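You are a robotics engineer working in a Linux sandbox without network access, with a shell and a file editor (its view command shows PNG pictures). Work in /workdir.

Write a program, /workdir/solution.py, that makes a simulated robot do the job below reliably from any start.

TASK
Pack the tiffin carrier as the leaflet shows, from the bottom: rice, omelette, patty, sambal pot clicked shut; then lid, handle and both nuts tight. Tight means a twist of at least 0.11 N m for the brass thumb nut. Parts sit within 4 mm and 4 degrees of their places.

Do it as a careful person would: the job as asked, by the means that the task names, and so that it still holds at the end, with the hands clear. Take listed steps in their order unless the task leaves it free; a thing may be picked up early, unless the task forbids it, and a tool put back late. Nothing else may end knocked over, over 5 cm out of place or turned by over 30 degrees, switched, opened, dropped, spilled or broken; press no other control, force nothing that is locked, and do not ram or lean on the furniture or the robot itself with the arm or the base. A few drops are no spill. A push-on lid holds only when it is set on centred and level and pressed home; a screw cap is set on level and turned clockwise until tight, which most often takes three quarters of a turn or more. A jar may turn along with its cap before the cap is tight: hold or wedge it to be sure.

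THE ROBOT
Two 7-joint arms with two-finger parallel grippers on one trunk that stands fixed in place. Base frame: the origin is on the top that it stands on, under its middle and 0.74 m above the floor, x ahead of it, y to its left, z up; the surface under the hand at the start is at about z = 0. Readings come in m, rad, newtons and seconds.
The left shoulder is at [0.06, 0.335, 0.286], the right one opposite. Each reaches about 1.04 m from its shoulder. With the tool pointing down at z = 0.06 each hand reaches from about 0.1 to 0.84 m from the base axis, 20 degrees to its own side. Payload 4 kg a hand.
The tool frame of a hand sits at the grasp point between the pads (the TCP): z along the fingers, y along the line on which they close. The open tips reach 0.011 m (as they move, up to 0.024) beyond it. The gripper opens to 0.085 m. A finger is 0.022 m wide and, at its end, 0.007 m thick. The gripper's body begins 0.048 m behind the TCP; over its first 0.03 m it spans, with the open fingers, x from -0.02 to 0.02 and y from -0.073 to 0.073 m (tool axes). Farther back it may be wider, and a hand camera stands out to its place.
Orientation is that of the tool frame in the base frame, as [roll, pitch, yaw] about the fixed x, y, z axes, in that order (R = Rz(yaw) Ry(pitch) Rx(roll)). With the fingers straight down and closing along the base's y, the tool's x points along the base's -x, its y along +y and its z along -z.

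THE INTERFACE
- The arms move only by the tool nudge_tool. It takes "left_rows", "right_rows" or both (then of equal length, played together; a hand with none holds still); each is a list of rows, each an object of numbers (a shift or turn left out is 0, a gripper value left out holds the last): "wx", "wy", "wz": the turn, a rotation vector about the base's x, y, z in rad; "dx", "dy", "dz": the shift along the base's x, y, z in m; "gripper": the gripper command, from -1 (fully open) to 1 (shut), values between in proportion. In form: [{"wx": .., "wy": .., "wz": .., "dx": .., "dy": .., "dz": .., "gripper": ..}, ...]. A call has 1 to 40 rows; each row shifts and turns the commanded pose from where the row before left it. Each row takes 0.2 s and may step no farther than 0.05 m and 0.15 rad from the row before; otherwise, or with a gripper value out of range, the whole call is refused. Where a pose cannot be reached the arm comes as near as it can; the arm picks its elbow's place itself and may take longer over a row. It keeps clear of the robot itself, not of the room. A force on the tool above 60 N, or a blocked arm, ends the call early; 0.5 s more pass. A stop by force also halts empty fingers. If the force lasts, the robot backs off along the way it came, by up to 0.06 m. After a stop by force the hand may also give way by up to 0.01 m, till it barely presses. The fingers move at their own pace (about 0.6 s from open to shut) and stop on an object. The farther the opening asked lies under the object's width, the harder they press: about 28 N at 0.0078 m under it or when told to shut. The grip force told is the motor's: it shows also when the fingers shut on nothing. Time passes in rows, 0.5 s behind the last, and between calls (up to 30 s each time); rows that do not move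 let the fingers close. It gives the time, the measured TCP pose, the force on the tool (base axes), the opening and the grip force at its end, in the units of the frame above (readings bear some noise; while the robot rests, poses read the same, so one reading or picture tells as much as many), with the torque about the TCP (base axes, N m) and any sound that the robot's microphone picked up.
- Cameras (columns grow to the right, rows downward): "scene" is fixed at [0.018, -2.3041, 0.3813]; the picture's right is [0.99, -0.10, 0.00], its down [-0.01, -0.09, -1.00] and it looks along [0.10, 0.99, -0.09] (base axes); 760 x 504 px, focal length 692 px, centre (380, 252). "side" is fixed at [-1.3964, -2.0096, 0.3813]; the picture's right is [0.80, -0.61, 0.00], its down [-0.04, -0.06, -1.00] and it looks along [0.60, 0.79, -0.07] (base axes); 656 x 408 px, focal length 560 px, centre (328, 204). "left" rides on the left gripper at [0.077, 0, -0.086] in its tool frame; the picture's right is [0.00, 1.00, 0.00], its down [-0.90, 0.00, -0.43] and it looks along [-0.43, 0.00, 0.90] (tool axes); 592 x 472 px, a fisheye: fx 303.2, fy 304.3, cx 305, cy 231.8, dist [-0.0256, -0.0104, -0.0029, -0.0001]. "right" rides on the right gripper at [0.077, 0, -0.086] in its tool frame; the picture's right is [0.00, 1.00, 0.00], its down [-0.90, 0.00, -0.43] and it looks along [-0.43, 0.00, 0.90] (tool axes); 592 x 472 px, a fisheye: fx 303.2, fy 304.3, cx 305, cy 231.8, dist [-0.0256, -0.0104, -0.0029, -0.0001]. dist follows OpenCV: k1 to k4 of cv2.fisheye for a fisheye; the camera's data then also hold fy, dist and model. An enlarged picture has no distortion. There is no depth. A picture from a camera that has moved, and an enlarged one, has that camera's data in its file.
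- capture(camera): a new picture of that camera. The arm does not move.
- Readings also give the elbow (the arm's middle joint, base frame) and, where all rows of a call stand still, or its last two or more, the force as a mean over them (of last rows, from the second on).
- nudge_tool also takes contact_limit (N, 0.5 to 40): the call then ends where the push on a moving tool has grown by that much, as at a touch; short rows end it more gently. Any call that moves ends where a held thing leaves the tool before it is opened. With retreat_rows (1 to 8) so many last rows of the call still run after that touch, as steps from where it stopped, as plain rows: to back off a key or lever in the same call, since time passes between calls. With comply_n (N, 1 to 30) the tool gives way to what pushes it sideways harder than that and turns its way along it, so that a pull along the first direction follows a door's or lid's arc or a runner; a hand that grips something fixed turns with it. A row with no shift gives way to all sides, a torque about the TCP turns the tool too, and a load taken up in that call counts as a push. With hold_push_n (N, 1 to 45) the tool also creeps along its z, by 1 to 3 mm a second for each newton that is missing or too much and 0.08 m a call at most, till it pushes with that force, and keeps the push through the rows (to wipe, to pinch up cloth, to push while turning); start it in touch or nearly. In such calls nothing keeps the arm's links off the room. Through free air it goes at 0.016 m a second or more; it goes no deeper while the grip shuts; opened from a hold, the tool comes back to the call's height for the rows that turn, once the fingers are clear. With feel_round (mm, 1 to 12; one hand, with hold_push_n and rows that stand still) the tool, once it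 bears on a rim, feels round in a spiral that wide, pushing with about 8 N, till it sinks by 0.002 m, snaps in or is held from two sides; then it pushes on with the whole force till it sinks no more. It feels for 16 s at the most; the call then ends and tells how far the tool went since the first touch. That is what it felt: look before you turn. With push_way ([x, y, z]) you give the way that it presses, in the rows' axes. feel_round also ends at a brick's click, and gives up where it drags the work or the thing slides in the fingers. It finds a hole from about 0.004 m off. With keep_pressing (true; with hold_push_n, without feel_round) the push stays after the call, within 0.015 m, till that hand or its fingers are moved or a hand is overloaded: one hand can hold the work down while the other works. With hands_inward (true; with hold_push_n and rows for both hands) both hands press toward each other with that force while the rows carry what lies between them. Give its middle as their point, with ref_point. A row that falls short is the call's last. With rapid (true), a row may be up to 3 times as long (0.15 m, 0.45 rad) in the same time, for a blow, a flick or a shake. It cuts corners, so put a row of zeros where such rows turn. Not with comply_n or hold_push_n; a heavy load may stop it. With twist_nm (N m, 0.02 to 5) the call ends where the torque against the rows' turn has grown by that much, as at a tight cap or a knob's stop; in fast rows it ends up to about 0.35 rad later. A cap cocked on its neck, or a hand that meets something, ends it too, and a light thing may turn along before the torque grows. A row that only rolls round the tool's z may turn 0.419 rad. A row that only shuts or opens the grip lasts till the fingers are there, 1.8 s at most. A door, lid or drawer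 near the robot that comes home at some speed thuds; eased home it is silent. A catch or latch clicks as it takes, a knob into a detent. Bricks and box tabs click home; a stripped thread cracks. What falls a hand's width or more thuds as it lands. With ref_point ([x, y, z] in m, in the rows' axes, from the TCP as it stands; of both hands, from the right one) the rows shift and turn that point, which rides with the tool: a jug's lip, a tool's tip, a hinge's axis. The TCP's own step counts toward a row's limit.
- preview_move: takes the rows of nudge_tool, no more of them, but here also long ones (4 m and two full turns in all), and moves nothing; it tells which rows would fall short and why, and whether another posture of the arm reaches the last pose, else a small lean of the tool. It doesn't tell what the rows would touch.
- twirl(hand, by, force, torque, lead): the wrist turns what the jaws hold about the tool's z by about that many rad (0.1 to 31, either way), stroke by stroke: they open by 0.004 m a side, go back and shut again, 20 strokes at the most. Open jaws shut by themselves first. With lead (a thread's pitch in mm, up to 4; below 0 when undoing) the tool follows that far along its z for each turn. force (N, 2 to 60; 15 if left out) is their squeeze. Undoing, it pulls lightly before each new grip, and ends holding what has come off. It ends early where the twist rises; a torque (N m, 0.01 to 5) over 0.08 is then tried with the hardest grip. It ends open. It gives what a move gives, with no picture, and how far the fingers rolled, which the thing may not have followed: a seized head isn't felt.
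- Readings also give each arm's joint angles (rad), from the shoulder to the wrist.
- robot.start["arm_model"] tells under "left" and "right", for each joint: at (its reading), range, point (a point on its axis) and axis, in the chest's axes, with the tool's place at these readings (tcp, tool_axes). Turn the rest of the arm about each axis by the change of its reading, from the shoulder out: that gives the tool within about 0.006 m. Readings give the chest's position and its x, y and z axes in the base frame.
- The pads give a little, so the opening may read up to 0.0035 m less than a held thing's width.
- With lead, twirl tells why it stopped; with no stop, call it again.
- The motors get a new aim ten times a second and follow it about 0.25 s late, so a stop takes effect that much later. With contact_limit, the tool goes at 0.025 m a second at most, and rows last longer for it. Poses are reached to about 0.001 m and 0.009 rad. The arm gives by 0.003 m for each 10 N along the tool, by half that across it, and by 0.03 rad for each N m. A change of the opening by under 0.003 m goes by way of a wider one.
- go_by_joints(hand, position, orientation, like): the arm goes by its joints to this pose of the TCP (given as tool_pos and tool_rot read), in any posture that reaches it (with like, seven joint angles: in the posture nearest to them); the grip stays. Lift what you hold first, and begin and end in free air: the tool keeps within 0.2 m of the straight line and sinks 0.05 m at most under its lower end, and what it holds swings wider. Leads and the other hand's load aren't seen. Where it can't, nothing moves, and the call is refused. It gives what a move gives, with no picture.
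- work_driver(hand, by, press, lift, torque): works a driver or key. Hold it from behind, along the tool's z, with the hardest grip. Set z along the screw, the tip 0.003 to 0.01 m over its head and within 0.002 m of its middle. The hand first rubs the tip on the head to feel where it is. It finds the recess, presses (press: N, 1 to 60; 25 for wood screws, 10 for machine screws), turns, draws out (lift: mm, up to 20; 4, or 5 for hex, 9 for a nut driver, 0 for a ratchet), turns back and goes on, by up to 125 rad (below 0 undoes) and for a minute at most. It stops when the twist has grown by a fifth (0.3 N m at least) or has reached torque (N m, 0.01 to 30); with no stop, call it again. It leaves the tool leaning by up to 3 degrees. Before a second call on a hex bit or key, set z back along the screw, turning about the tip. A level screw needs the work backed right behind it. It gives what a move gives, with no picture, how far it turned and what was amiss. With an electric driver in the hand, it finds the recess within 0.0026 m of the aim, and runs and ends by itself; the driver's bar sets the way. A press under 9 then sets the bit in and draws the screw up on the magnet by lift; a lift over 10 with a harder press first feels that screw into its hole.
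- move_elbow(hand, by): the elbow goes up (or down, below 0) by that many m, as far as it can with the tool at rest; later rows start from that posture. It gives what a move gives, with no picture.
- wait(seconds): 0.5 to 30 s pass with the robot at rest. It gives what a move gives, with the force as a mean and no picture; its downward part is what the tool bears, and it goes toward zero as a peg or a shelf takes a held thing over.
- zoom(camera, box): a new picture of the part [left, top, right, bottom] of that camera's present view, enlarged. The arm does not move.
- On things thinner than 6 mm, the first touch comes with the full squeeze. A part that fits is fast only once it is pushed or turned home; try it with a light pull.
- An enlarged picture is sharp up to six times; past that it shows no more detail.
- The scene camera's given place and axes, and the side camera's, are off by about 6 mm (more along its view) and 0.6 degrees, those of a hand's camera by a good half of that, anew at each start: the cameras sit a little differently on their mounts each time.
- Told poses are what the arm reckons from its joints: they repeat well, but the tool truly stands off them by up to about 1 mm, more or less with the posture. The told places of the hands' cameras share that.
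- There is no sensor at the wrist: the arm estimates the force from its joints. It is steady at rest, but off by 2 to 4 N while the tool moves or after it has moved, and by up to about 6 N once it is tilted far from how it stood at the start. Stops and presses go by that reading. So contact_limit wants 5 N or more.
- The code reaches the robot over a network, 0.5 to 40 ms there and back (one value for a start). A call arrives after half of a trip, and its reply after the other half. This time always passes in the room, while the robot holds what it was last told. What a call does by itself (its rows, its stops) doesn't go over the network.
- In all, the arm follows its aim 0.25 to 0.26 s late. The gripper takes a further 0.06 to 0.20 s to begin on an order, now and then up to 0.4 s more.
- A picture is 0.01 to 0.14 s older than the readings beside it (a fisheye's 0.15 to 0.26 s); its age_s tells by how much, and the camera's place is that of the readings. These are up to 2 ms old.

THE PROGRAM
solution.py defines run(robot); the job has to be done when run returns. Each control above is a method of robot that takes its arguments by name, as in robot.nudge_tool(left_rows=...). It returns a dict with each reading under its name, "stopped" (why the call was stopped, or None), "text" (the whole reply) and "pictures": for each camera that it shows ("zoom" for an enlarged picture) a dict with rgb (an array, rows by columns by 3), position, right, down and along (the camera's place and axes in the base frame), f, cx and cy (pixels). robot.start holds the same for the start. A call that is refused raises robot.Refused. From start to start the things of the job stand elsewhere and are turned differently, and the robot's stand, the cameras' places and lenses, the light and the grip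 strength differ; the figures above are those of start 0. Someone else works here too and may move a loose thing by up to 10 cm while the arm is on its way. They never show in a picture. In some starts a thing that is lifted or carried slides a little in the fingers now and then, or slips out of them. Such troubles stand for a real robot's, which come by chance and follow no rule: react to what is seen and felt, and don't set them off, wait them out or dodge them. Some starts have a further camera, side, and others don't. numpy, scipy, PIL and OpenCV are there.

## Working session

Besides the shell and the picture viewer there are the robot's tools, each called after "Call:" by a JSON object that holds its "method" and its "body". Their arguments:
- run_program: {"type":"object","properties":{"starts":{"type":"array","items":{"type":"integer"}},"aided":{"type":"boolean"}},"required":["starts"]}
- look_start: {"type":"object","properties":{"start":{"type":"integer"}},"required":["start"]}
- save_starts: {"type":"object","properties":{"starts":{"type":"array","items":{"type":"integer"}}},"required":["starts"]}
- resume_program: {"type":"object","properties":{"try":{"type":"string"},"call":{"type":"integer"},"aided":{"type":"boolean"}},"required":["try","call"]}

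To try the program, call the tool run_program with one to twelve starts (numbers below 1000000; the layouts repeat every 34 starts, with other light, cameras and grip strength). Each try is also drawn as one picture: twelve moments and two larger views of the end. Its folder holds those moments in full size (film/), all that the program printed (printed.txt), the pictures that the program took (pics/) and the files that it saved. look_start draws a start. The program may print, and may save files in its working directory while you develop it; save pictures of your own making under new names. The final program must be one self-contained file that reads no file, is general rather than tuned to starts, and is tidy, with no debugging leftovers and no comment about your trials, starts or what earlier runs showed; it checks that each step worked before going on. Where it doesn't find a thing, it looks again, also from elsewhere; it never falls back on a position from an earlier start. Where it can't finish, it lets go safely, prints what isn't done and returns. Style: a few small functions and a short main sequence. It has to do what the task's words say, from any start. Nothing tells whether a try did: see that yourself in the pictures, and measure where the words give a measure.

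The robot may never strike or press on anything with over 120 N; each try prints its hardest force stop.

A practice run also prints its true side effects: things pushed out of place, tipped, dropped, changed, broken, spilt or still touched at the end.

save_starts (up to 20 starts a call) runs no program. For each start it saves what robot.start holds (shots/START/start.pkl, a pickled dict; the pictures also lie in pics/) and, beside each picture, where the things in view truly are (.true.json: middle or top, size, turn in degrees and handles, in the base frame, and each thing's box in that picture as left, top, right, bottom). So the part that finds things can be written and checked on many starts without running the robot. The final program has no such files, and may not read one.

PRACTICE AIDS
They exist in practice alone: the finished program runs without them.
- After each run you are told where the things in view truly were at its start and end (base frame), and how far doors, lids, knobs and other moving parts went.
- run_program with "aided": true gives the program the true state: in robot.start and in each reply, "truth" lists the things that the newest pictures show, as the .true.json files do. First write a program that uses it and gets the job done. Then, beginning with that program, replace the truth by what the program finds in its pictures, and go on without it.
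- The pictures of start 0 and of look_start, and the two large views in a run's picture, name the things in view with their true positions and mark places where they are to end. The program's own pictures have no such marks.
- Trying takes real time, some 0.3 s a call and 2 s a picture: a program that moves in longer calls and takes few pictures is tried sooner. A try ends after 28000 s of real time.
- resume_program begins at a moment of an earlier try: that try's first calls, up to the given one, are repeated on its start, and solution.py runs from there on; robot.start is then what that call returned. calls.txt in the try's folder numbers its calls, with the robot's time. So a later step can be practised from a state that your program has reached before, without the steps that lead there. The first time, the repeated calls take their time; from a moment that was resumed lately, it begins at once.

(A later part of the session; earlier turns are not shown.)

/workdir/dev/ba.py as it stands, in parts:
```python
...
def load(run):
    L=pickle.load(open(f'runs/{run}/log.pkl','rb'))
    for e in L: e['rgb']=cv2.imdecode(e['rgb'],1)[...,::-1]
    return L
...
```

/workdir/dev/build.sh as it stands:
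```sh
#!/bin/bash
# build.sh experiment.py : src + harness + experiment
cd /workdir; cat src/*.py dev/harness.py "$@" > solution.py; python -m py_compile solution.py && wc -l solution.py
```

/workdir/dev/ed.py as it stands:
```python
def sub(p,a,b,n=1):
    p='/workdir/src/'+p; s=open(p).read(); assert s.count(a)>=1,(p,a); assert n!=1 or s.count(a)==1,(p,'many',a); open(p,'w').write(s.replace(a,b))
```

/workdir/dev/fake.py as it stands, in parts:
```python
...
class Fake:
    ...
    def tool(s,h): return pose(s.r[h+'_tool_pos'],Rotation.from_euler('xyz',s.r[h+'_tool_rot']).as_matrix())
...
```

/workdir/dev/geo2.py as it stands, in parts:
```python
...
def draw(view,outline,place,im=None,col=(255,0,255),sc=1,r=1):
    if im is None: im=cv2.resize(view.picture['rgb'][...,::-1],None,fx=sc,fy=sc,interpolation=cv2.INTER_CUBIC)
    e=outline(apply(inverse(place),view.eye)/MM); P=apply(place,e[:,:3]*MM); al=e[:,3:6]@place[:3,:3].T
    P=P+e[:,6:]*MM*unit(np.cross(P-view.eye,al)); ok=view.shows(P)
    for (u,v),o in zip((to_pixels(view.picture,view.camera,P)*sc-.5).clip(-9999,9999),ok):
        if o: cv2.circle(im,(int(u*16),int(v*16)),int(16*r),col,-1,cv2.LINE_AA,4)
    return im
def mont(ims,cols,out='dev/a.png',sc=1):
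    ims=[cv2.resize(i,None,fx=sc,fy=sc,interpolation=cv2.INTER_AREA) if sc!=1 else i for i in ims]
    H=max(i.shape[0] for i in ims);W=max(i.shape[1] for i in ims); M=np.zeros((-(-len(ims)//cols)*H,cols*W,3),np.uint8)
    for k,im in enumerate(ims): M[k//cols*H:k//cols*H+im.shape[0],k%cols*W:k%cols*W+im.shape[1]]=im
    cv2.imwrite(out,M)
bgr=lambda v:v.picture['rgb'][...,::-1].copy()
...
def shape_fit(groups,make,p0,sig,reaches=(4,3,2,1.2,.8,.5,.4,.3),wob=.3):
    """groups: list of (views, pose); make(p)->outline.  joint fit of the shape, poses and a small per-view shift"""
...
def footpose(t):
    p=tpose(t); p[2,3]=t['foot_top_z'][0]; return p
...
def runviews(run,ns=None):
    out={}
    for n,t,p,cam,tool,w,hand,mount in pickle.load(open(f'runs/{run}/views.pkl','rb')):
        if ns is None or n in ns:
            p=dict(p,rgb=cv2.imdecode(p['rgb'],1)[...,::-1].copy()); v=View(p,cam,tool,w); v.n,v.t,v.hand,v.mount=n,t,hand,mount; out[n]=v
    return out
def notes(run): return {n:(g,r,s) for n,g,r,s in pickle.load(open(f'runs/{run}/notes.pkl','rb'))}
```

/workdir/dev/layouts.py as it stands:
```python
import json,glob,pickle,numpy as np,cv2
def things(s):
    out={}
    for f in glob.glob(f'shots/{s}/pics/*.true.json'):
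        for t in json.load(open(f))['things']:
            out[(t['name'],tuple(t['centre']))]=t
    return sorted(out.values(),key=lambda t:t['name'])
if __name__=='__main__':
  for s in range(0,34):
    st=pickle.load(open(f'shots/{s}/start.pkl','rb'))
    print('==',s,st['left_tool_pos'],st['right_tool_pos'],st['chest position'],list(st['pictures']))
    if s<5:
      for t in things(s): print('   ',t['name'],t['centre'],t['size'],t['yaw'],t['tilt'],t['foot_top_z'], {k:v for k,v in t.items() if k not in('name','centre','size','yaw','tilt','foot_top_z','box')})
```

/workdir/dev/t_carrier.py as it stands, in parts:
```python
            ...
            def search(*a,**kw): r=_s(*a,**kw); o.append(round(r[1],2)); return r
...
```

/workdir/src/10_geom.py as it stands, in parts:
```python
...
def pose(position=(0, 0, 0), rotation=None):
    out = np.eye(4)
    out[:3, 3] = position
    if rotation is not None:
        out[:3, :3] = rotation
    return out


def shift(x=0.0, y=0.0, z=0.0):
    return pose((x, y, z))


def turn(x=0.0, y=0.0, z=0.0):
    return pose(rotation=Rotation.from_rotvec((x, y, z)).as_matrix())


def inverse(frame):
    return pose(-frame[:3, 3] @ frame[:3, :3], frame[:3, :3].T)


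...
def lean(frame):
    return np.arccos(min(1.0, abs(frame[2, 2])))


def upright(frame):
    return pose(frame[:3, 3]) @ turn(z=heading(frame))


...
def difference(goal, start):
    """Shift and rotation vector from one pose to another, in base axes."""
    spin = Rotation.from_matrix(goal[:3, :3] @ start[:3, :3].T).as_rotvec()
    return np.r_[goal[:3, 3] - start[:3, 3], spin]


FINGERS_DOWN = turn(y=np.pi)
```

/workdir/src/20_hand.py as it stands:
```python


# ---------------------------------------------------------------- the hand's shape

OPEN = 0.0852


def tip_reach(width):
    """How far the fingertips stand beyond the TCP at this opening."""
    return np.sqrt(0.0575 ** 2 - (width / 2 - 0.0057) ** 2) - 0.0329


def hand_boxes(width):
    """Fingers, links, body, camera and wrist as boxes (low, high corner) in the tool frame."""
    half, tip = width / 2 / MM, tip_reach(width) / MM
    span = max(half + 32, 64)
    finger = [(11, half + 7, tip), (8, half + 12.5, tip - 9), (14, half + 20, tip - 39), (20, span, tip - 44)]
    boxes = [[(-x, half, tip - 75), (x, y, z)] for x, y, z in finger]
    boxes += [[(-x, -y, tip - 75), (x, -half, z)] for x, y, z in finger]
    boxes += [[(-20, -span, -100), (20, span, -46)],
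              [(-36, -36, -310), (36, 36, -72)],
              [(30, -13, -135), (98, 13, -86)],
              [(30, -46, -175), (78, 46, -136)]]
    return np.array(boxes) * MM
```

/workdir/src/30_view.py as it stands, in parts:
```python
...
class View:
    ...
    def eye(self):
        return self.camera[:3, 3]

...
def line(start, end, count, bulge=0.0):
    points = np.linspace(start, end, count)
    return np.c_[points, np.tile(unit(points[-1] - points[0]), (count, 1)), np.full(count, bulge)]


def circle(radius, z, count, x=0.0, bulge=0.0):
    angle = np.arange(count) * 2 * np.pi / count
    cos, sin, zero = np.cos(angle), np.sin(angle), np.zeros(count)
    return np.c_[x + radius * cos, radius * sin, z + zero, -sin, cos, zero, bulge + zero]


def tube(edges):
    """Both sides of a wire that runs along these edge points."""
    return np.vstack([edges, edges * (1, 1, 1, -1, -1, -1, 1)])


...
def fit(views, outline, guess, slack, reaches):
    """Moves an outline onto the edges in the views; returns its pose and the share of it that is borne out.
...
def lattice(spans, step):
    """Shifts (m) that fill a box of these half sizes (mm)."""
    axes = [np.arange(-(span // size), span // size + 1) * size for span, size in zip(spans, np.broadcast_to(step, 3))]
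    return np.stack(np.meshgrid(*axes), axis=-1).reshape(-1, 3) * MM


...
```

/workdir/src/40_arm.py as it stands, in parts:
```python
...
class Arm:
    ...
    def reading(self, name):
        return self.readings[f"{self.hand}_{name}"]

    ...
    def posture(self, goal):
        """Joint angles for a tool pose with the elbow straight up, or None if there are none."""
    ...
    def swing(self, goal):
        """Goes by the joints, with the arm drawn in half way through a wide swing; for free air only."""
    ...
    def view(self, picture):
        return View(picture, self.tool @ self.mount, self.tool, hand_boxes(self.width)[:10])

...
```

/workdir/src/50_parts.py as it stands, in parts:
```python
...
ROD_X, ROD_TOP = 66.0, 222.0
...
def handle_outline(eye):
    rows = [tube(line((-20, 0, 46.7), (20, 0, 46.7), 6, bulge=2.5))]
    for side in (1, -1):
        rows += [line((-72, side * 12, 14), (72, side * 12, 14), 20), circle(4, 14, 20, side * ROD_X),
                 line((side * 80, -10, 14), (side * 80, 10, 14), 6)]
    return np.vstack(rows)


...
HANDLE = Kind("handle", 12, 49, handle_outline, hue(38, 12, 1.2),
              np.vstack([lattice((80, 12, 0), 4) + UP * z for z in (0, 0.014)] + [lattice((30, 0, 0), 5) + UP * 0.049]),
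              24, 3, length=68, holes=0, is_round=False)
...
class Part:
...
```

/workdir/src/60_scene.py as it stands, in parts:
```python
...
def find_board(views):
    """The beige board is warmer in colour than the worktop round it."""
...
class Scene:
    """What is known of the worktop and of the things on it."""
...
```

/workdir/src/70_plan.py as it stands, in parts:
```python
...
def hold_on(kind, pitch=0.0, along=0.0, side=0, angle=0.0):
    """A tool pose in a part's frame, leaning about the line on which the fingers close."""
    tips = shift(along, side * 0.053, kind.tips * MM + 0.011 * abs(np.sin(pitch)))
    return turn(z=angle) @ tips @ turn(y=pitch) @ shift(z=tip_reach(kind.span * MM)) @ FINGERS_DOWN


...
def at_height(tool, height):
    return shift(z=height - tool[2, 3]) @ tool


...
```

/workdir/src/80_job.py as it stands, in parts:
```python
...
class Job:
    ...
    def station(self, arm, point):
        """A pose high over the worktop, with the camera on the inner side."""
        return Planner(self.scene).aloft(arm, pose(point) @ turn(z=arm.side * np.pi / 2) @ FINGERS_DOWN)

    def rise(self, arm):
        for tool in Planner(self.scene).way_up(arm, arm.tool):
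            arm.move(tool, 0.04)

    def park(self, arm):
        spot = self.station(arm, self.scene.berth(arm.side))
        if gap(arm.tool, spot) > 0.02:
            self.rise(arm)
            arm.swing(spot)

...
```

View /workdir/dev/a.png

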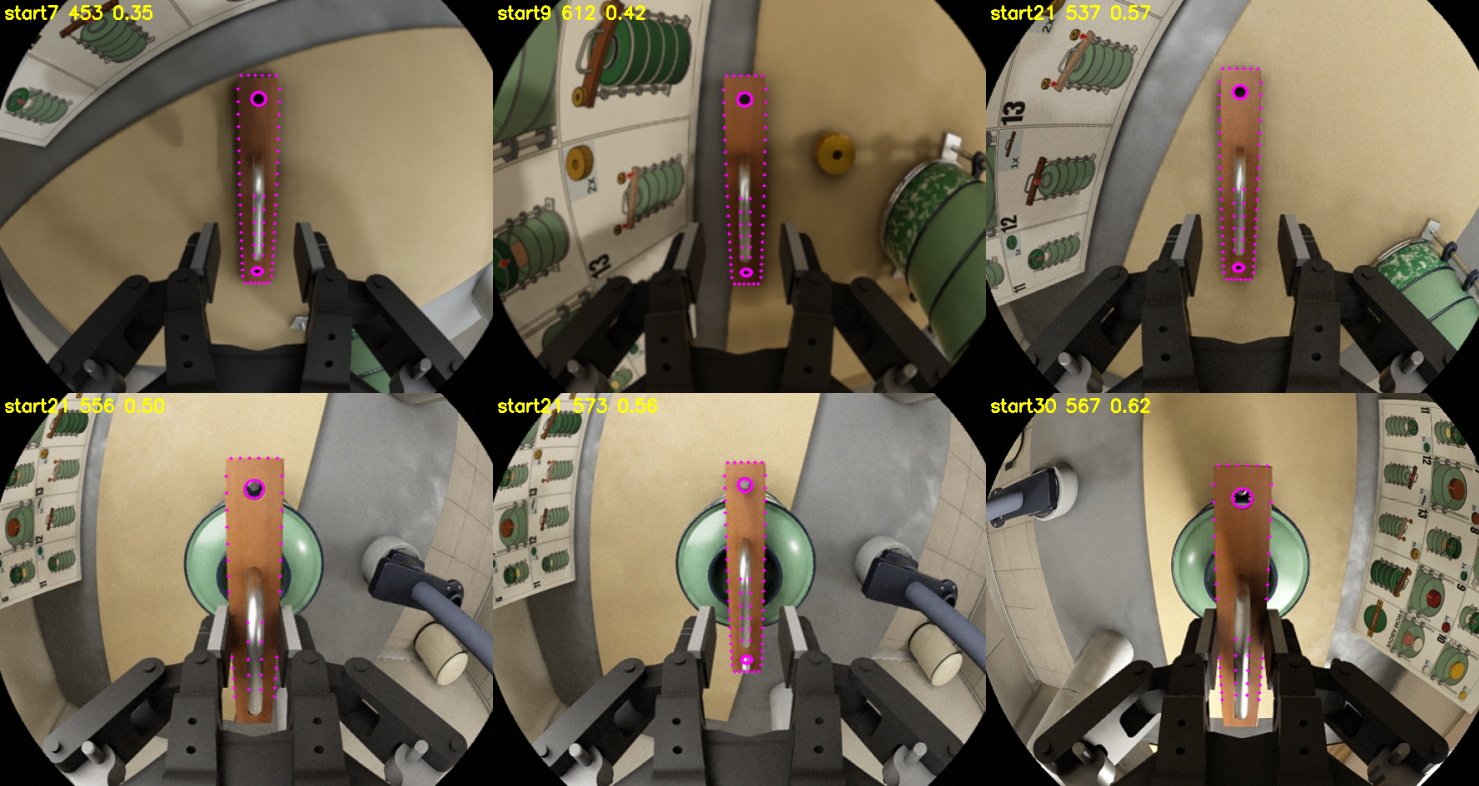

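```bash
cd /workdir && cat > /tmp/h.py <<'E'
exec(open('dev/geo2.py').read())
G=[];ims=[]
for run,ns in (('010_start7',(453,477)),('010_start9',(612,)),('010_start21',(537,573)),('010_start1',(488,506,520)),('010_start6',(532,564)),('010_start30',(526,545,581))):
    for n,v in runviews(run,ns).items():
        t=[t for t in v.t if 'handle' in t['name']][0]; print(run,n,t)
        G.append(([v],footpose(t)))
def make(p):
    def o(eye):
        rows=[tube(line((-18,0,p['bz']),(18,0,p['bz']),6,bulge=p['br']))]
        for s in(1,-1):
            rows+=[line((-72,s*p['w'],p['h']),(72,s*p['w'],p['h']),20),circle(p['r'],p['h'],20,s*ROD_X),line((s*p['l'],-10,p['h']),(s*p['l'],10,p['h']),6)]
        return np.vstack(rows)
    return o
P,poses,f=shape_fit(G,make,dict(bz=46.7,br=2.5,w=12,h=14,r=4,l=80),dict(bz=.01),reaches=(2,1.5,1,.8,.6,.5,.5))
for gi in (2,3,6):
    v=G[gi][0][0]; im=draw(v,make(P),f(gi,v),sc=4,r=1.5); ims.append(im[250:1650,950:1500])
    ims.append(cv2.resize(bgr(v),None,fx=4,fy=4,interpolation=cv2.INTER_CUBIC)[250:1650,950:1500])
mont(ims,6,sc=.55)
E
python /tmp/h.py | cut -c1-260
```

```text
010_start7 453 {'name': 'carrying handle', 'centre': [0.363, -0.02, 0.032], 'size': [0.16, 0.024, 0.049], 'yaw': 158.0, 'tilt': 0, 'foot_top_z': [0.008, 0.057]}
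010_start7 477 {'name': 'carrying handle', 'centre': [0.363, -0.02, 0.032], 'size': [0.16, 0.024, 0.049], 'yaw': 158.0, 'tilt': 0, 'foot_top_z': [0.008, 0.057]}
010_start9 612 {'name': 'carrying handle', 'centre': [0.494, 0.008, 0.032], 'size': [0.16, 0.024, 0.049], 'yaw': -84.0, 'tilt': 0, 'foot_top_z': [0.008, 0.057]}
010_start21 537 {'name': 'carrying handle', 'centre': [0.44, -0.017, 0.032], 'size': [0.16, 0.024, 0.049], 'yaw': -61.0, 'tilt': 0, 'foot_top_z': [0.008, 0.057]}
010_start21 573 {'name': 'carrying handle', 'centre': [0.234, -0.007, 0.228], 'size': [0.16, 0.024, 0.049], 'yaw': -77.0, 'tilt': 0, 'foot_top_z': [0.204, 0.253]}
010_start1 488 {'name': 'carrying handle', 'centre': [0.453, 0.212, 0.032], 'size': [0.16, 0.024, 0.049], 'yaw': -90.0, 'tilt': 0, 'foot_top_z': [0.008, 0.057]}
010_start1 506 {'name': 'carrying handle', 'centre': [0.279, 0.219, 0.279], 'size': [0.16, 0.024, 0.049], 'yaw': -90.0, 'tilt': 1, 'foot_top_z': [0.253, 0.305]}
010_start1 520 {'name': 'carrying handle', 'centre': [0.28, 0.22, 0.228], 'size': [0.16, 0.024, 0.049], 'yaw': -90.0, 'tilt': 0, 'foot_top_z': [0.204, 0.253]}
010_start6 532 {'name': 'carrying handle', 'centre': [0.467, 0.019, 0.032], 'size': [0.16, 0.024, 0.049], 'yaw': 75.0, 'tilt': 0, 'foot_top_z': [0.008, 0.057]}
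010_start6 564 {'name': 'carrying handle', 'centre': [0.307, 0.025, 0.228], 'size': [0.16, 0.024, 0.049], 'yaw': 103.0, 'tilt': 0, 'foot_top_z': [0.204, 0.253]}
010_start30 526 {'name': 'carrying handle', 'centre': [0.417, -0.115, 0.032], 'size': [0.16, 0.024, 0.049], 'yaw': -89.0, 'tilt': 0, 'foot_top_z': [0.008, 0.057]}
010_start30 545 {'name': 'carrying handle', 'centre': [0.379, -0.448, 0.032], 'size': [0.16, 0.024, 0.049], 'yaw': 1.0, 'tilt': 0, 'foot_top_z': [0.008, 0.057]}
010_start30 581 {'name': 'carrying handle', 'centre': [0.323, -0.088, 0.228], 'size': [0.16, 0.024, 0.049], 'yaw': 90.0, 'tilt': 0, 'foot_top_z': [0.204, 0.253]}
{'bz': 46.7, 'br': 2.93, 'w': 11.88, 'h': 11.2, 'r': 3.73, 'l': 79.5} inl 0.55 wob [0.   0.   0.03]
  pose err [-0.82  0.84 -0.  ] 0.27
  pose err [-1.06  0.65 -0.  ] 0.34
  pose err [-0.37  0.58  0.  ] -0.1
  pose err [ 0.06  0.21 -0.  ] -0.38
  pose err [0.25 0.65 0.  ] 0.16
  pose err [ 0.04 -0.42 -0.  ] 0.02
  pose err [-0.4   0.34  0.  ] -0.39
  pose err [-0.45 -0.63 -0.  ] -0.97
  pose err [ 0.49 -0.22  0.  ] 0.27
  pose err [ 0.09 -0.46  0.  ] 0.24
  pose err [-0.14  0.77  0.  ] 0.53
  pose err [-0.29 -0.13 -0.  ] -0.6
  pose err [-0.57 -0.63  0.  ] -0.8
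```

View /workdir/dev/a.png

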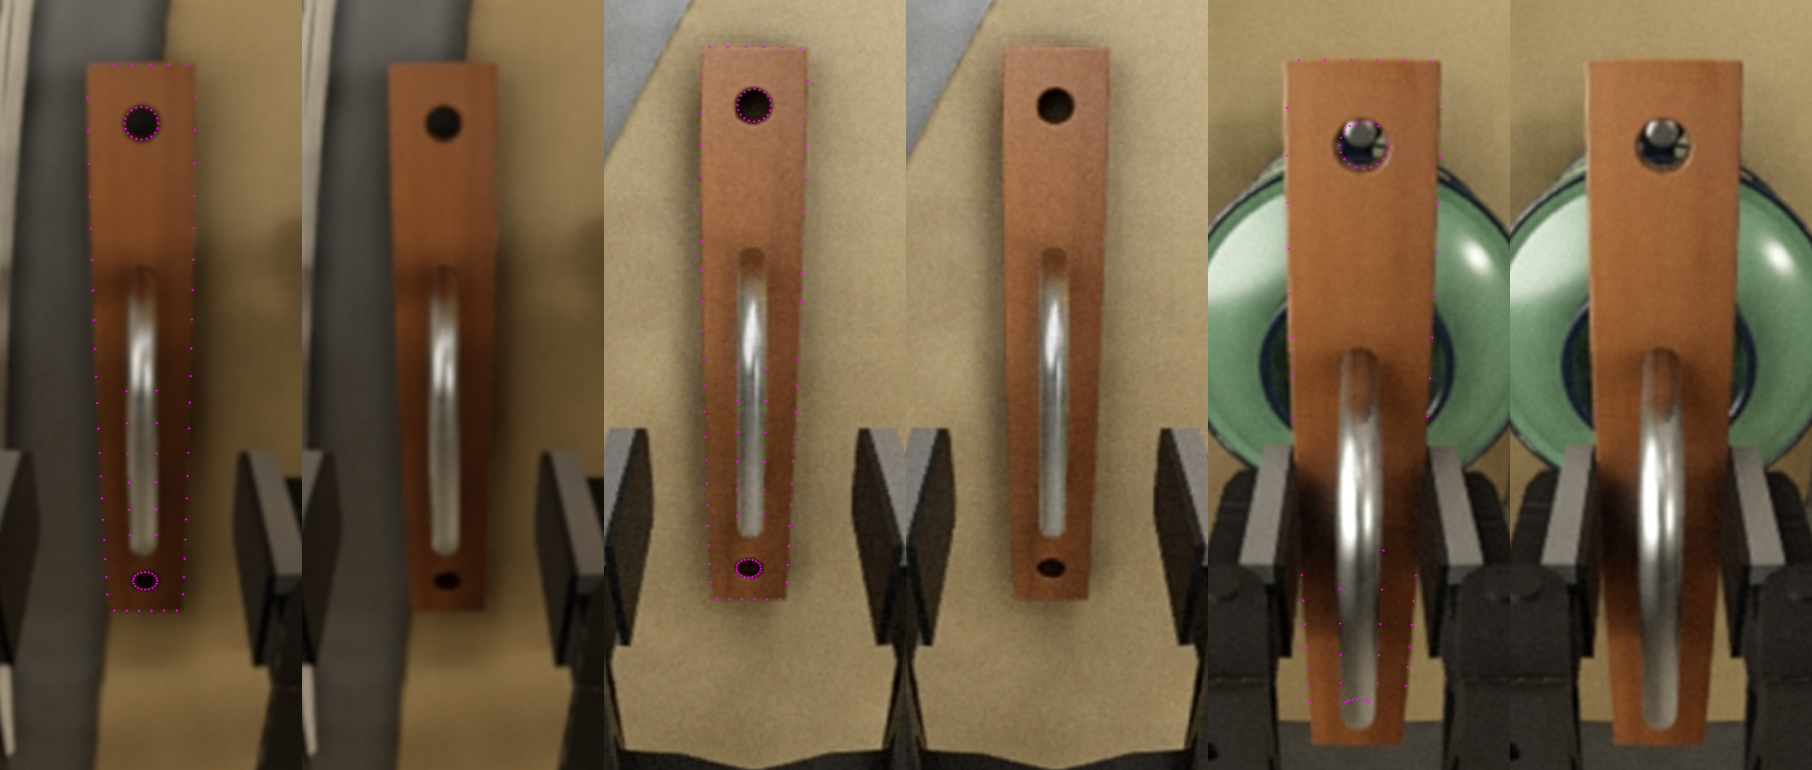

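```bash
cd /workdir && cat dev/ed.py && python - <<'E'
import sys; sys.path.insert(0,'dev')
from ed import sub
sub('src/50_parts.py','''    rows = [tube(line((-20, 0, 46.7), (20, 0, 46.7), 6, bulge=2.5))]
    for side in (1, -1):
        rows += [line((-72, side * 12, 14), (72, side * 12, 14), 20), circle(4, 14, 20, side * ROD_X),
                 line((side * 80, -10, 14), (side * 80, 10, 14), 6)]
    return np.vstack(rows)''','''    rows = [tube(line((-18, 0, 46.3), (18, 0, 46.3), 6, bulge=2.9))]
    for side in (1, -1):
        rows += [line((-76, side * 11.9, 11.3), (76, side * 11.9, 11.3), 20),
                 line((side * 79.6, -10, 11.3), (side * 79.6, 10, 11.3), 10)]
        if eye[2] > 0.8 * abs(eye[0] - side * ROD_X):
            rows.append(circle(3.8, 11.6, 20, side * ROD_X))
    return np.vstack(rows)''')
sub('src/50_parts.py','for z in (0, 0.014)]','for z in (0, 0.012)]')
sub('src/20_hand.py','(20, span, -46)]','(20, span, -53)]')
E
cat > /tmp/h2.py <<'E'
exec(open('dev/geo2.py').read())
for run,ns in (('010_start7',(453,477)),('010_start9',(612,700,719,749)),('010_start21',(537,556,562,568,573)),('010_start1',(488,506,510,515,520)),('010_start6',(532,551,556,559,564)),('010_start30',(526,545,567,573,576,581))):
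    N=notes(run); L=pickle.load(open(f'runs/{run}/spy.pkl','rb'))
    for n,v in runviews(run,ns).items():
        t=[t for t in v.t if 'handle' in t['name']][0]; w=L[n-1][2][v.hand+'_width']; v.screens=hand_boxes(w)[:10]
        g=N[n][0]; kind=HANDLE; R=(2,1.5,1,.7,.5)
        if w<.026:
            hold=hold_on(HANDLE); slack=(2,.5,2,1,2,2); g=v.tool@inverse(hold)
            gs=[v.tool@turn(y=a)@inverse(hold) for a in (0,.1,-.1)]
            res=[fit([v],kind.outline,g,slack,(3,*R)),search([v],kind.outline,gs,lattice((6,0,8),1)@v.tool[:3,:3].T,slack,R)]
        else:
            res=[search([v],kind.outline,[g@turn(z=a) for a in np.arange(-2,3)*.035],lattice((9,9,0),1),(3,3,.7,1.5,1.5,4),R,tries=8)]
        print(run,n,'%.1f'%(w*1e3),'true tilt',t['tilt'],*['| %.2f err %s tilt %.1f'%(s,(Part(kind,p).middle-t['centre'])*1e3,np.degrees(lean(p))) for p,s in res])
E
python /tmp/h2.py
```

```text
def sub(p,a,b,n=1):
    p='/workdir/src/'+p; s=open(p).read(); assert s.count(a)>=1,(p,a); assert n!=1 or s.count(a)==1,(p,'many',a); open(p,'w').write(s.replace(a,b))
010_start7 453 39.9 true tilt 0 | 0.35 err [-0.24  0.52  0.26] tilt 1.6
010_start7 477 39.9 true tilt 0 | 0.38 err [ 1.15 -0.54  0.26] tilt 0.8
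010_start9 612 39.9 true tilt 0 | 0.42 err [-0.63  0.91  0.12] tilt 1.6
010_start9 700 39.9 true tilt 3 | 0.35 err [ 0.2  -1.24 -0.14] tilt 4.3
010_start9 719 5.6 true tilt 5 | 0.15 err [ 1.81 -2.71 26.1 ] tilt 0.1 | 0.37 err [ 1.7  -0.94 29.29] tilt 5.7
010_start9 749 39.9 true tilt 4 | 0.42 err [ 0.07  1.25 -0.56] tilt 3.0
010_start21 537 40.0 true tilt 0 | 0.57 err [0.23 0.55 0.12] tilt 1.7
010_start21 556 23.9 true tilt 2 | 0.42 err [ 0.48 -0.3  -0.19] tilt 0.3 | 0.50 err [ 0.62 -0.99 -4.77] tilt 5.6
010_start21 562 23.9 true tilt 4 | 0.47 err [ 0.53 -0.2  -0.38] tilt 5.3 | 0.57 err [ 0.51 -0.99 -1.83] tilt 1.0
010_start21 568 23.9 true tilt 2 | 0.43 err [-0.11  0.54 -0.87] tilt 0.8 | 0.62 err [-0.04 -0.58  0.02] tilt 6.0
010_start21 573 32.9 true tilt 0 | 0.56 err [ 0.03  1.19 -2.18] tilt 1.0
010_start1 488 39.9 true tilt 0 | 0.48 err [-0.23 -0.34  0.13] tilt 1.9
010_start1 506 24.1 true tilt 1 | 0.60 err [-0.34  0.39 -1.86] tilt 0.6 | 0.61 err [-0.35  0.47 -2.57] tilt 0.9
010_start1 510 24.1 true tilt 1 | 0.58 err [-0.15  0.43 -1.87] tilt 0.6 | 0.55 err [-0.15 -0.59  2.03] tilt 5.6
010_start1 515 24.1 true tilt 1 | 0.54 err [ 0.02  0.07 -2.06] tilt 0.1 | 0.59 err [ 0.07 -1.39  2.63] tilt 5.9
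010_start1 520 32.9 true tilt 0 | 0.47 err [-0.07  0.21 -2.68] tilt 1.2
010_start6 532 40.0 true tilt 0 | 0.51 err [ 0.67 -0.74  0.18] tilt 1.4
010_start6 551 24.0 true tilt 1 | 0.36 err [-0.25 -0.11 -0.25] tilt 0.5 | 0.64 err [-0.17 -1.05 -2.27] tilt 5.2
010_start6 556 24.0 true tilt 4 | 0.42 err [ 0.05 -0.42 -0.1 ] tilt 5.7 | 0.65 err [ 0.35 -1.68 -2.98] tilt 0.4
010_start6 559 24.0 true tilt 4 | 0.49 err [0.3  0.25 0.52] tilt 5.9 | 0.57 err [ 0.57 -0.95 -3.  ] tilt 0.7
010_start6 564 32.8 true tilt 0 | 0.50 err [-0.08  0.22 -0.71] tilt 0.8
010_start30 526 40.0 true tilt 0 | 0.57 err [-0.01 -0.54  0.28] tilt 0.9
010_start30 545 40.0 true tilt 0 | 0.54 err [-0.34  0.1   0.19] tilt 1.8
010_start30 567 24.0 true tilt 2 | 0.57 err [-0.71 -0.79 -1.35] tilt 0.4 | 0.62 err [-0.63 -0.64 -6.37] tilt 0.6
010_start30 573 24.0 true tilt 2 | 0.64 err [-0.14 -0.59 -1.28] tilt 0.7 | 0.69 err [-0.09 -0.67 -2.77] tilt 0.7
010_start30 576 24.0 true tilt 2 | 0.68 err [ 0.06 -0.03 -1.51] tilt 0.7 | 0.64 err [ 0.28  0.1  -0.38] tilt 0.8
010_start30 581 33.3 true tilt 0 | 0.52 err [-0.76 -1.14 -4.71] tilt 1.0Traceback (most recent call last):
  File "<stdin>", line 3, in <module>
  File "/workdir/dev/ed.py", line 2, in sub
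    p='/workdir/src/'+p; s=open(p).read(); assert s.count(a)>=1,(p,a); assert n!=1 or s.count(a)==1,(p,'many',a); open(p,'w').write(s.replace(a,b))
                           ~~~~^^^
FileNotFoundError: [Errno 2] No such file or directory: '/workdir/src/src/50_parts.py'
```

```bash
cd /workdir && python - <<'E'
import sys; sys.path.insert(0,'dev')
from ed import sub
sub('50_parts.py','''    rows = [tube(line((-20, 0, 46.7), (20, 0, 46.7), 6, bulge=2.5))]
    for side in (1, -1):
        rows += [line((-72, side * 12, 14), (72, side * 12, 14), 20), circle(4, 14, 20, side * ROD_X),
                 line((side * 80, -10, 14), (side * 80, 10, 14), 6)]
    return np.vstack(rows)''','''    rows = [tube(line((-18, 0, 46.3), (18, 0, 46.3), 6, bulge=2.9))]
    for side in (1, -1):
        rows += [line((-76, side * 11.9, 11.3), (76, side * 11.9, 11.3), 20),
                 line((side * 79.6, -10, 11.3), (side * 79.6, 10, 11.3), 10)]
        if eye[2] > 0.9 * abs(eye[0] - side * ROD_X):
            rows.append(circle(3.8, 11.6, 20, side * ROD_X))
    return np.vstack(rows)''')
sub('50_parts.py','for z in (0, 0.014)]','for z in (0, 0.012)]')
sub('20_hand.py','(20, span, -46)]','(20, span, -53)]')
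E
python /tmp/h2.py
```

```text
010_start7 453 39.9 true tilt 0 | 0.60 err [-0.95  0.94  0.4 ] tilt 0.3
010_start7 477 39.9 true tilt 0 | 0.60 err [-0.93  0.68  0.35] tilt 0.3
010_start9 612 39.9 true tilt 0 | 0.66 err [-0.29  0.45  0.55] tilt 0.2
010_start9 700 39.9 true tilt 3 | 0.60 err [-0.14  0.06  0.03] tilt 3.4
010_start9 719 5.6 true tilt 5 | 0.20 err [ 1.79 -2.57 26.28] tilt 0.0 | 0.36 err [ 1.8  -1.76 34.15] tilt 6.0
010_start9 749 39.9 true tilt 4 | 0.65 err [-0.14 -0.67 -0.23] tilt 3.6
010_start21 537 40.0 true tilt 0 | 0.63 err [0.04 0.29 0.4 ] tilt 0.1
010_start21 556 23.9 true tilt 2 | 0.65 err [0.33 0.23 0.36] tilt 1.4 | 0.59 err [0.37 0.42 1.  ] tilt 1.0
010_start21 562 23.9 true tilt 4 | 0.65 err [ 0.51  0.22 -0.09] tilt 4.3 | 0.56 err [0.43 0.7  0.99] tilt 5.1
010_start21 568 23.9 true tilt 2 | 0.69 err [-0.15  0.46  0.31] tilt 1.6 | 0.62 err [-0.12  0.59  0.92] tilt 1.2
010_start21 573 32.9 true tilt 0 | 0.42 err [ 0.26  0.53 -1.86] tilt 0.4
010_start1 488 39.9 true tilt 0 | 0.64 err [ 0.04 -0.39  0.34] tilt 0.2
010_start1 506 24.1 true tilt 1 | 0.71 err [-0.12  0.45  1.05] tilt 0.4 | 0.70 err [-0.11  0.46  1.31] tilt 0.2
010_start1 510 24.1 true tilt 1 | 0.68 err [0.04 0.55 0.71] tilt 0.3 | 0.70 err [0.05 0.53 1.19] tilt 0.3
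010_start1 515 24.1 true tilt 1 | 0.76 err [ 0.21 -0.13  0.58] tilt 0.5 | 0.77 err [ 0.22 -0.1   0.92] tilt 0.5
010_start1 520 32.9 true tilt 0 | 0.47 err [-0.52 -0.67 -2.5 ] tilt 0.4
010_start6 532 40.0 true tilt 0 | 0.75 err [ 0.49 -0.24  0.28] tilt 0.1
010_start6 551 24.0 true tilt 1 | 0.70 err [-0.21 -0.02  0.5 ] tilt 1.0 | 0.64 err [-0.27  0.29  1.47] tilt 0.5
010_start6 556 24.0 true tilt 4 | 0.74 err [ 0.14 -0.3   0.29] tilt 4.5 | 0.64 err [0.13 0.09 1.25] tilt 5.3
010_start6 559 24.0 true tilt 4 | 0.72 err [0.43 0.38 0.48] tilt 4.7 | 0.66 err [0.42 0.78 1.39] tilt 5.4
010_start6 564 32.8 true tilt 0 | 0.53 err [ 0.16 -0.83 -0.48] tilt 0.8
010_start30 526 40.0 true tilt 0 | 0.77 err [-0.12  0.98  0.56] tilt 0.4
010_start30 545 40.0 true tilt 0 | 0.75 err [-0.71  0.03  0.25] tilt 0.6
010_start30 567 24.0 true tilt 2 | 0.67 err [-0.79 -0.06 -1.24] tilt 0.5 | 0.62 err [-0.7  -0.38 -3.42] tilt 0.9
010_start30 573 24.0 true tilt 2 | 0.61 err [-0.15 -0.16  0.1 ] tilt 0.4 | 0.57 err [-0.24  1.53 -1.69] tilt 4.9
010_start30 576 24.0 true tilt 2 | 0.63 err [ 0.06  0.3  -0.22] tilt 0.4 | 0.58 err [ 0.14  0.26 -3.37] tilt 0.8
010_start30 581 33.3 true tilt 0 | 0.49 err [-0.94 -0.86 -4.82] tilt 0.6
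```

```bash
cd /workdir && cat > dev/ex9.py <<'E'
def main(robot):
    import re
    job=Job(robot); job.scene=Scene(find_board([arm.view(arm.lens) for arm in job.arms])); job.scene.leaflet=job.scene.board@shift(.29)
    rng=np.random.default_rng(int(abs(robot.start['left_tool_pos'][0])*1e4)); R=[]
    for arm,other in (job.arms,job.arms[::-1]):
        job.park(other); job.rise(arm); arm.swing(job.station(arm,(.33,0.,.33)))
        for i in range(170):
            target=[other.shoulder[:2],other.shoulder[:2],other.shoulder[:2],np.zeros(2),arm.shoulder[:2]][i%5]
            for _ in range(300):
                b=rng.uniform(-1.7,1.7); d=np.array([np.cos(b),np.sin(b),0]); z=rng.choice([.03,.08,.15,.22,.3])
                p=rng.choice([0,0,.4,-.4,.78,-.78]); tool=pose((*target,z))@shift(*d[:2]*.26)@turn(z=rng.uniform(-np.pi,np.pi))@turn(y=p)@FINGERS_DOWN
                j=arm.posture(tool)
                if j is not None and abs(j[6])<2.2 and arm.posture(shift(*-d[:2]*.14)@tool) is not None and min(np.linalg.norm(tool[:2,3]-c) for c in (other.shoulder[:2],np.zeros(2),arm.shoulder[:2]))>.22: break
            else: continue
            row=lambda s:dict(zip(("dx","dy","dz","wx","wy","wz"),map(float,s)))
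            j0=arm.reading('joint angles'); flat=upright(tool@FINGERS_DOWN)@FINGERS_DOWN
            up=at_height(flat,.3); s=difference(up,arm.tool); want=-arm.side*(j[6]-j0[6])+(-arm.side)*(j[0]-j0[0]); s[5]+=2*np.pi*np.round((want-s[5])/2/np.pi); s[3:5]=0
            rows=[row(s),row(difference(tool,up))]+[row(np.r_[-d*.006,0,0,0])]*36
            try: r=robot.preview_move(**{arm.hand+'_rows':rows})
            except robot.Refused as e: print('ref',e); continue
            R.append((arm.hand,i%5,tool,d,other.reading('joint angles'),other.reading('elbow'),other.tool,r['text']))
            if i<4: print(r['text'][:600])
    pickle.dump(R,open('probe.pkl','wb'))
E
dev/build.sh dev/ex9.py
```

```text
1410 solution.py
```

Call:
{"method": "run_program", "body": {"starts": [3,33], "aided": true}}

```text
start 3: the program ran to its end; ended at 44 s after 351 calls; force stops 0; side effects: none; picture: runs/011_start3/film.png
truly, at the start (base frame, m): tiffin frame middle [0.323, 0.112, 0.119], turned -90.0 degrees; enamel tin middle [0.288, 0.311, 0.031], turned -5.0 degrees; enamel tin middle [0.437, 0.288, 0.031], turned 89.0 degrees; enamel tin middle [0.164, -0.059, 0.029], turned 85.0 degrees; enamel tin middle [0.388, -0.072, 0.031], turned 35.0 degrees; rice mound middle [0.165, 0.106, 0.021], turned -79.0 degrees; spring onion omelette middle [0.295, 0.495, 0.017], turned 11.0 degrees; potato patty middle [0.397, -0.387, 0.011], turned -174.0 degrees; sambal pot middle [0.492, -0.329, 0.02], turned -31.0 degrees; enamel lid middle [0.491, 0.476, 0.02], turned 117.0 degrees; carrying handle middle [0.453, 0.112, 0.032], turned -90.0 degrees; sambal pot lid middle [0.191, -0.315, 0.014], turned 123.0 degrees; brass thumb nut middle [0.192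, -0.394, 0.008], turned -70.0 degrees; brass thumb nut middle [0.394, -0.307, 0.016], turned -5.0 degrees; beige prep board middle [0.338, 0.112, 0.004], turned -90.0 degrees; tiffin leaflet middle [0.628, 0.099, 0.133], turned -91.0 degrees
truly, at the end (base frame, m): tiffin frame middle [0.323, 0.112, 0.119], turned -90.0 degrees; enamel tin middle [0.288, 0.311, 0.031], turned -5.0 degrees; enamel tin middle [0.437, 0.288, 0.031], turned 89.0 degrees; enamel tin middle [0.164, -0.059, 0.029], turned 85.0 degrees; enamel tin middle [0.388, -0.072, 0.031], turned 35.0 degrees; rice mound middle [0.165, 0.106, 0.021], turned -79.0 degrees; spring onion omelette middle [0.295, 0.495, 0.017], turned 11.0 degrees; potato patty middle [0.397, -0.387, 0.011], turned -174.0 degrees; sambal pot middle [0.492, -0.329, 0.02], turned -31.0 degrees; enamel lid middle [0.491, 0.476, 0.02], turned 117.0 degrees; carrying handle middle [0.453, 0.112, 0.032], turned -90.0 degrees; sambal pot lid middle [0.191, -0.315, 0.014], turned 123.0 degrees; brass thumb nut middle [0.192, -0.394, 0.008], turned -70.0 degrees; brass thumb nut middle [0.394, -0.307, 0.016], turned -5.0 degrees; beige prep board middle [0.338, 0.112, 0.004], turned -90.0 degrees; tiffin leaflet middle [0.628, 0.099, 0.133], turned -91.0 degrees
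real 566 s, robot 38 s, calls 351, cpu 3, seated 0 []

start 33: the program ran to its end; ended at 30 s after 351 calls; force stops 0; side effects: none; picture: runs/011_start33/film.png
truly, at the start (base frame, m): tiffin frame middle [0.309, 0.008, 0.119], turned -90.0 degrees; enamel tin middle [0.267, 0.208, 0.031], turned -82.0 degrees; enamel tin middle [0.399, 0.208, 0.031], turned -90.0 degrees; enamel tin middle [0.245, -0.193, 0.031], turned -90.0 degrees; enamel tin middle [0.4, -0.192, 0.031], turned -90.0 degrees; rice mound middle [0.061, 0.167, 0.016], turned 60.0 degrees; spring onion omelette middle [0.307, 0.522, 0.009], turned 116.0 degrees; potato patty middle [0.278, -0.456, 0.015], turned 27.0 degrees; sambal pot middle [0.149, -0.053, 0.017], turned -61.0 degrees; enamel lid middle [0.477, 0.464, 0.019], turned 107.0 degrees; carrying handle middle [0.439, 0.008, 0.032], turned -90.0 degrees; sambal pot lid middle [0.575, -0.389, 0.006], turned 142.0 degrees; brass thumb nut middle [0.214, -0.451, 0.011], turned -62.0 degrees; brass thumb nut middle [0.37, -0.362, 0.016], turned 112.0 degrees; beige prep board middle [0.324, 0.008, 0.004], turned -90.0 degrees; tiffin leaflet middle [0.614, -0.034, 0.133], turned -93.0 degrees
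truly, at the end (base frame, m): tiffin frame middle [0.309, 0.008, 0.119], turned -90.0 degrees; enamel tin middle [0.267, 0.208, 0.031], turned -82.0 degrees; enamel tin middle [0.399, 0.208, 0.031], turned -90.0 degrees; enamel tin middle [0.245, -0.193, 0.031], turned -90.0 degrees; enamel tin middle [0.4, -0.192, 0.031], turned -90.0 degrees; rice mound middle [0.061, 0.167, 0.016], turned 60.0 degrees; spring onion omelette middle [0.307, 0.522, 0.009], turned 116.0 degrees; potato patty middle [0.278, -0.456, 0.015], turned 27.0 degrees; sambal pot middle [0.149, -0.053, 0.017], turned -61.0 degrees; enamel lid middle [0.477, 0.464, 0.019], turned 107.0 degrees; carrying handle middle [0.439, 0.008, 0.032], turned -90.0 degrees; sambal pot lid middle [0.575, -0.389, 0.006], turned 142.0 degrees; brass thumb nut middle [0.214, -0.451, 0.011], turned -62.0 degrees; brass thumb nut middle [0.37, -0.362, 0.016], turned 112.0 degrees; beige prep board middle [0.324, 0.008, 0.004], turned -90.0 degrees; tiffin leaflet middle [0.614, -0.034, 0.133], turned -93.0 degrees
real 573 s, robot 28 s, calls 351, cpu 3, seated 0 []
```

```bash
cd /workdir && head -c 1500 runs/011_start3/out.txt; python - <<'E'
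import pickle,re,collections
R=pickle.load(open('runs/011_start3/probe.pkl','rb'))+pickle.load(open('runs/011_start33/probe.pkl','rb'))
c=collections.Counter()
for r in R:
    m=re.search(r'\(row (\d+): ([^;]*);',r[-1]); c[r[1],m[2] if m else 'none']+=1
for k in sorted(c): print(k,c[k])
E
```

```text
left hand would fall short: row 38 (row 38: the arm would meet the robot's body; short by 0.005 m and 0.0 rad; no clear posture reaches the last pose from here)
left hand would fall short: row 24, 25, 26, 27, 28, 29, 30, 31, 32, 33, 34, 35, 36, 37, 38 (row 24: the arm would meet the other arm; short by 0.007 m and 0.0 rad; no clear posture reaches the last pose from here)
left hand would fall short: row 27, 28, 29, 30, 31, 32, 33, 34, 35, 36, 37, 38 (row 27: the arm would meet the other arm; short by 0.009 m and 0.0 rad; no clear posture reaches the last pose from here)
every row is in reach
right hand would fall short: row 11, 12, 13, 14, 15, 16, 17, 18, 19, 20, 21, 22, 23, 24, 25, 26, 27, 28, 29, 30, 31, 32, 33, 34, 35, 36, 37, 38 (row 11: the arm would meet the other arm; short by 0.006 m and 0.0 rad; no clear posture reaches the last pose from here)
right hand would fall short: row 22, 23, 24, 25, 26, 27, 28, 29, 30, 31, 32, 33, 34, 35, 36, 37, 38 (row 22: the arm would meet the other arm; short by 0.003 m and 0.0 rad; no clear posture reaches the last pose from here)
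right hand would fall short: row 1, 2, 28, 29, 30, 31, 32, 33, 34, 35, 36, 37, 38 (row 1: joint 4, 6 at its end (1 is at the shoulder); short by 0.146 m and 0.209 rad; no clear posture reaches the last pose from here)
every row is in reach
(0, 'joint 4 at its end (1 is at the shoulder)') 13
(0, 'joint 4, 6 at its end (1 is at the shoulder)') 12
(0, 'the arm is stretched') 10
(0, 'the arm would meet the other arm') 63
(0, "the arm would meet the robot's body") 38
(1, 'joint 4 at its end (1 is at the shoulder)') 15
(1, 'joint 4, 6 at its end (1 is at the shoulder)') 9
(1, 'the arm is stretched') 7
(1, 'the arm would meet the other arm') 68
(1, "the arm would meet the robot's body") 37
(2, 'joint 4 at its end (1 is at the shoulder)') 17
(2, 'joint 4, 6 at its end (1 is at the shoulder)') 12
(2, 'the arm is stretched') 3
(2, 'the arm would meet the other arm') 61
(2, "the arm would meet the robot's body") 43
(3, 'none') 65
(3, "the arm would meet the robot's body") 71
(4, 'none') 1
(4, "the arm would meet the robot's body") 135
```

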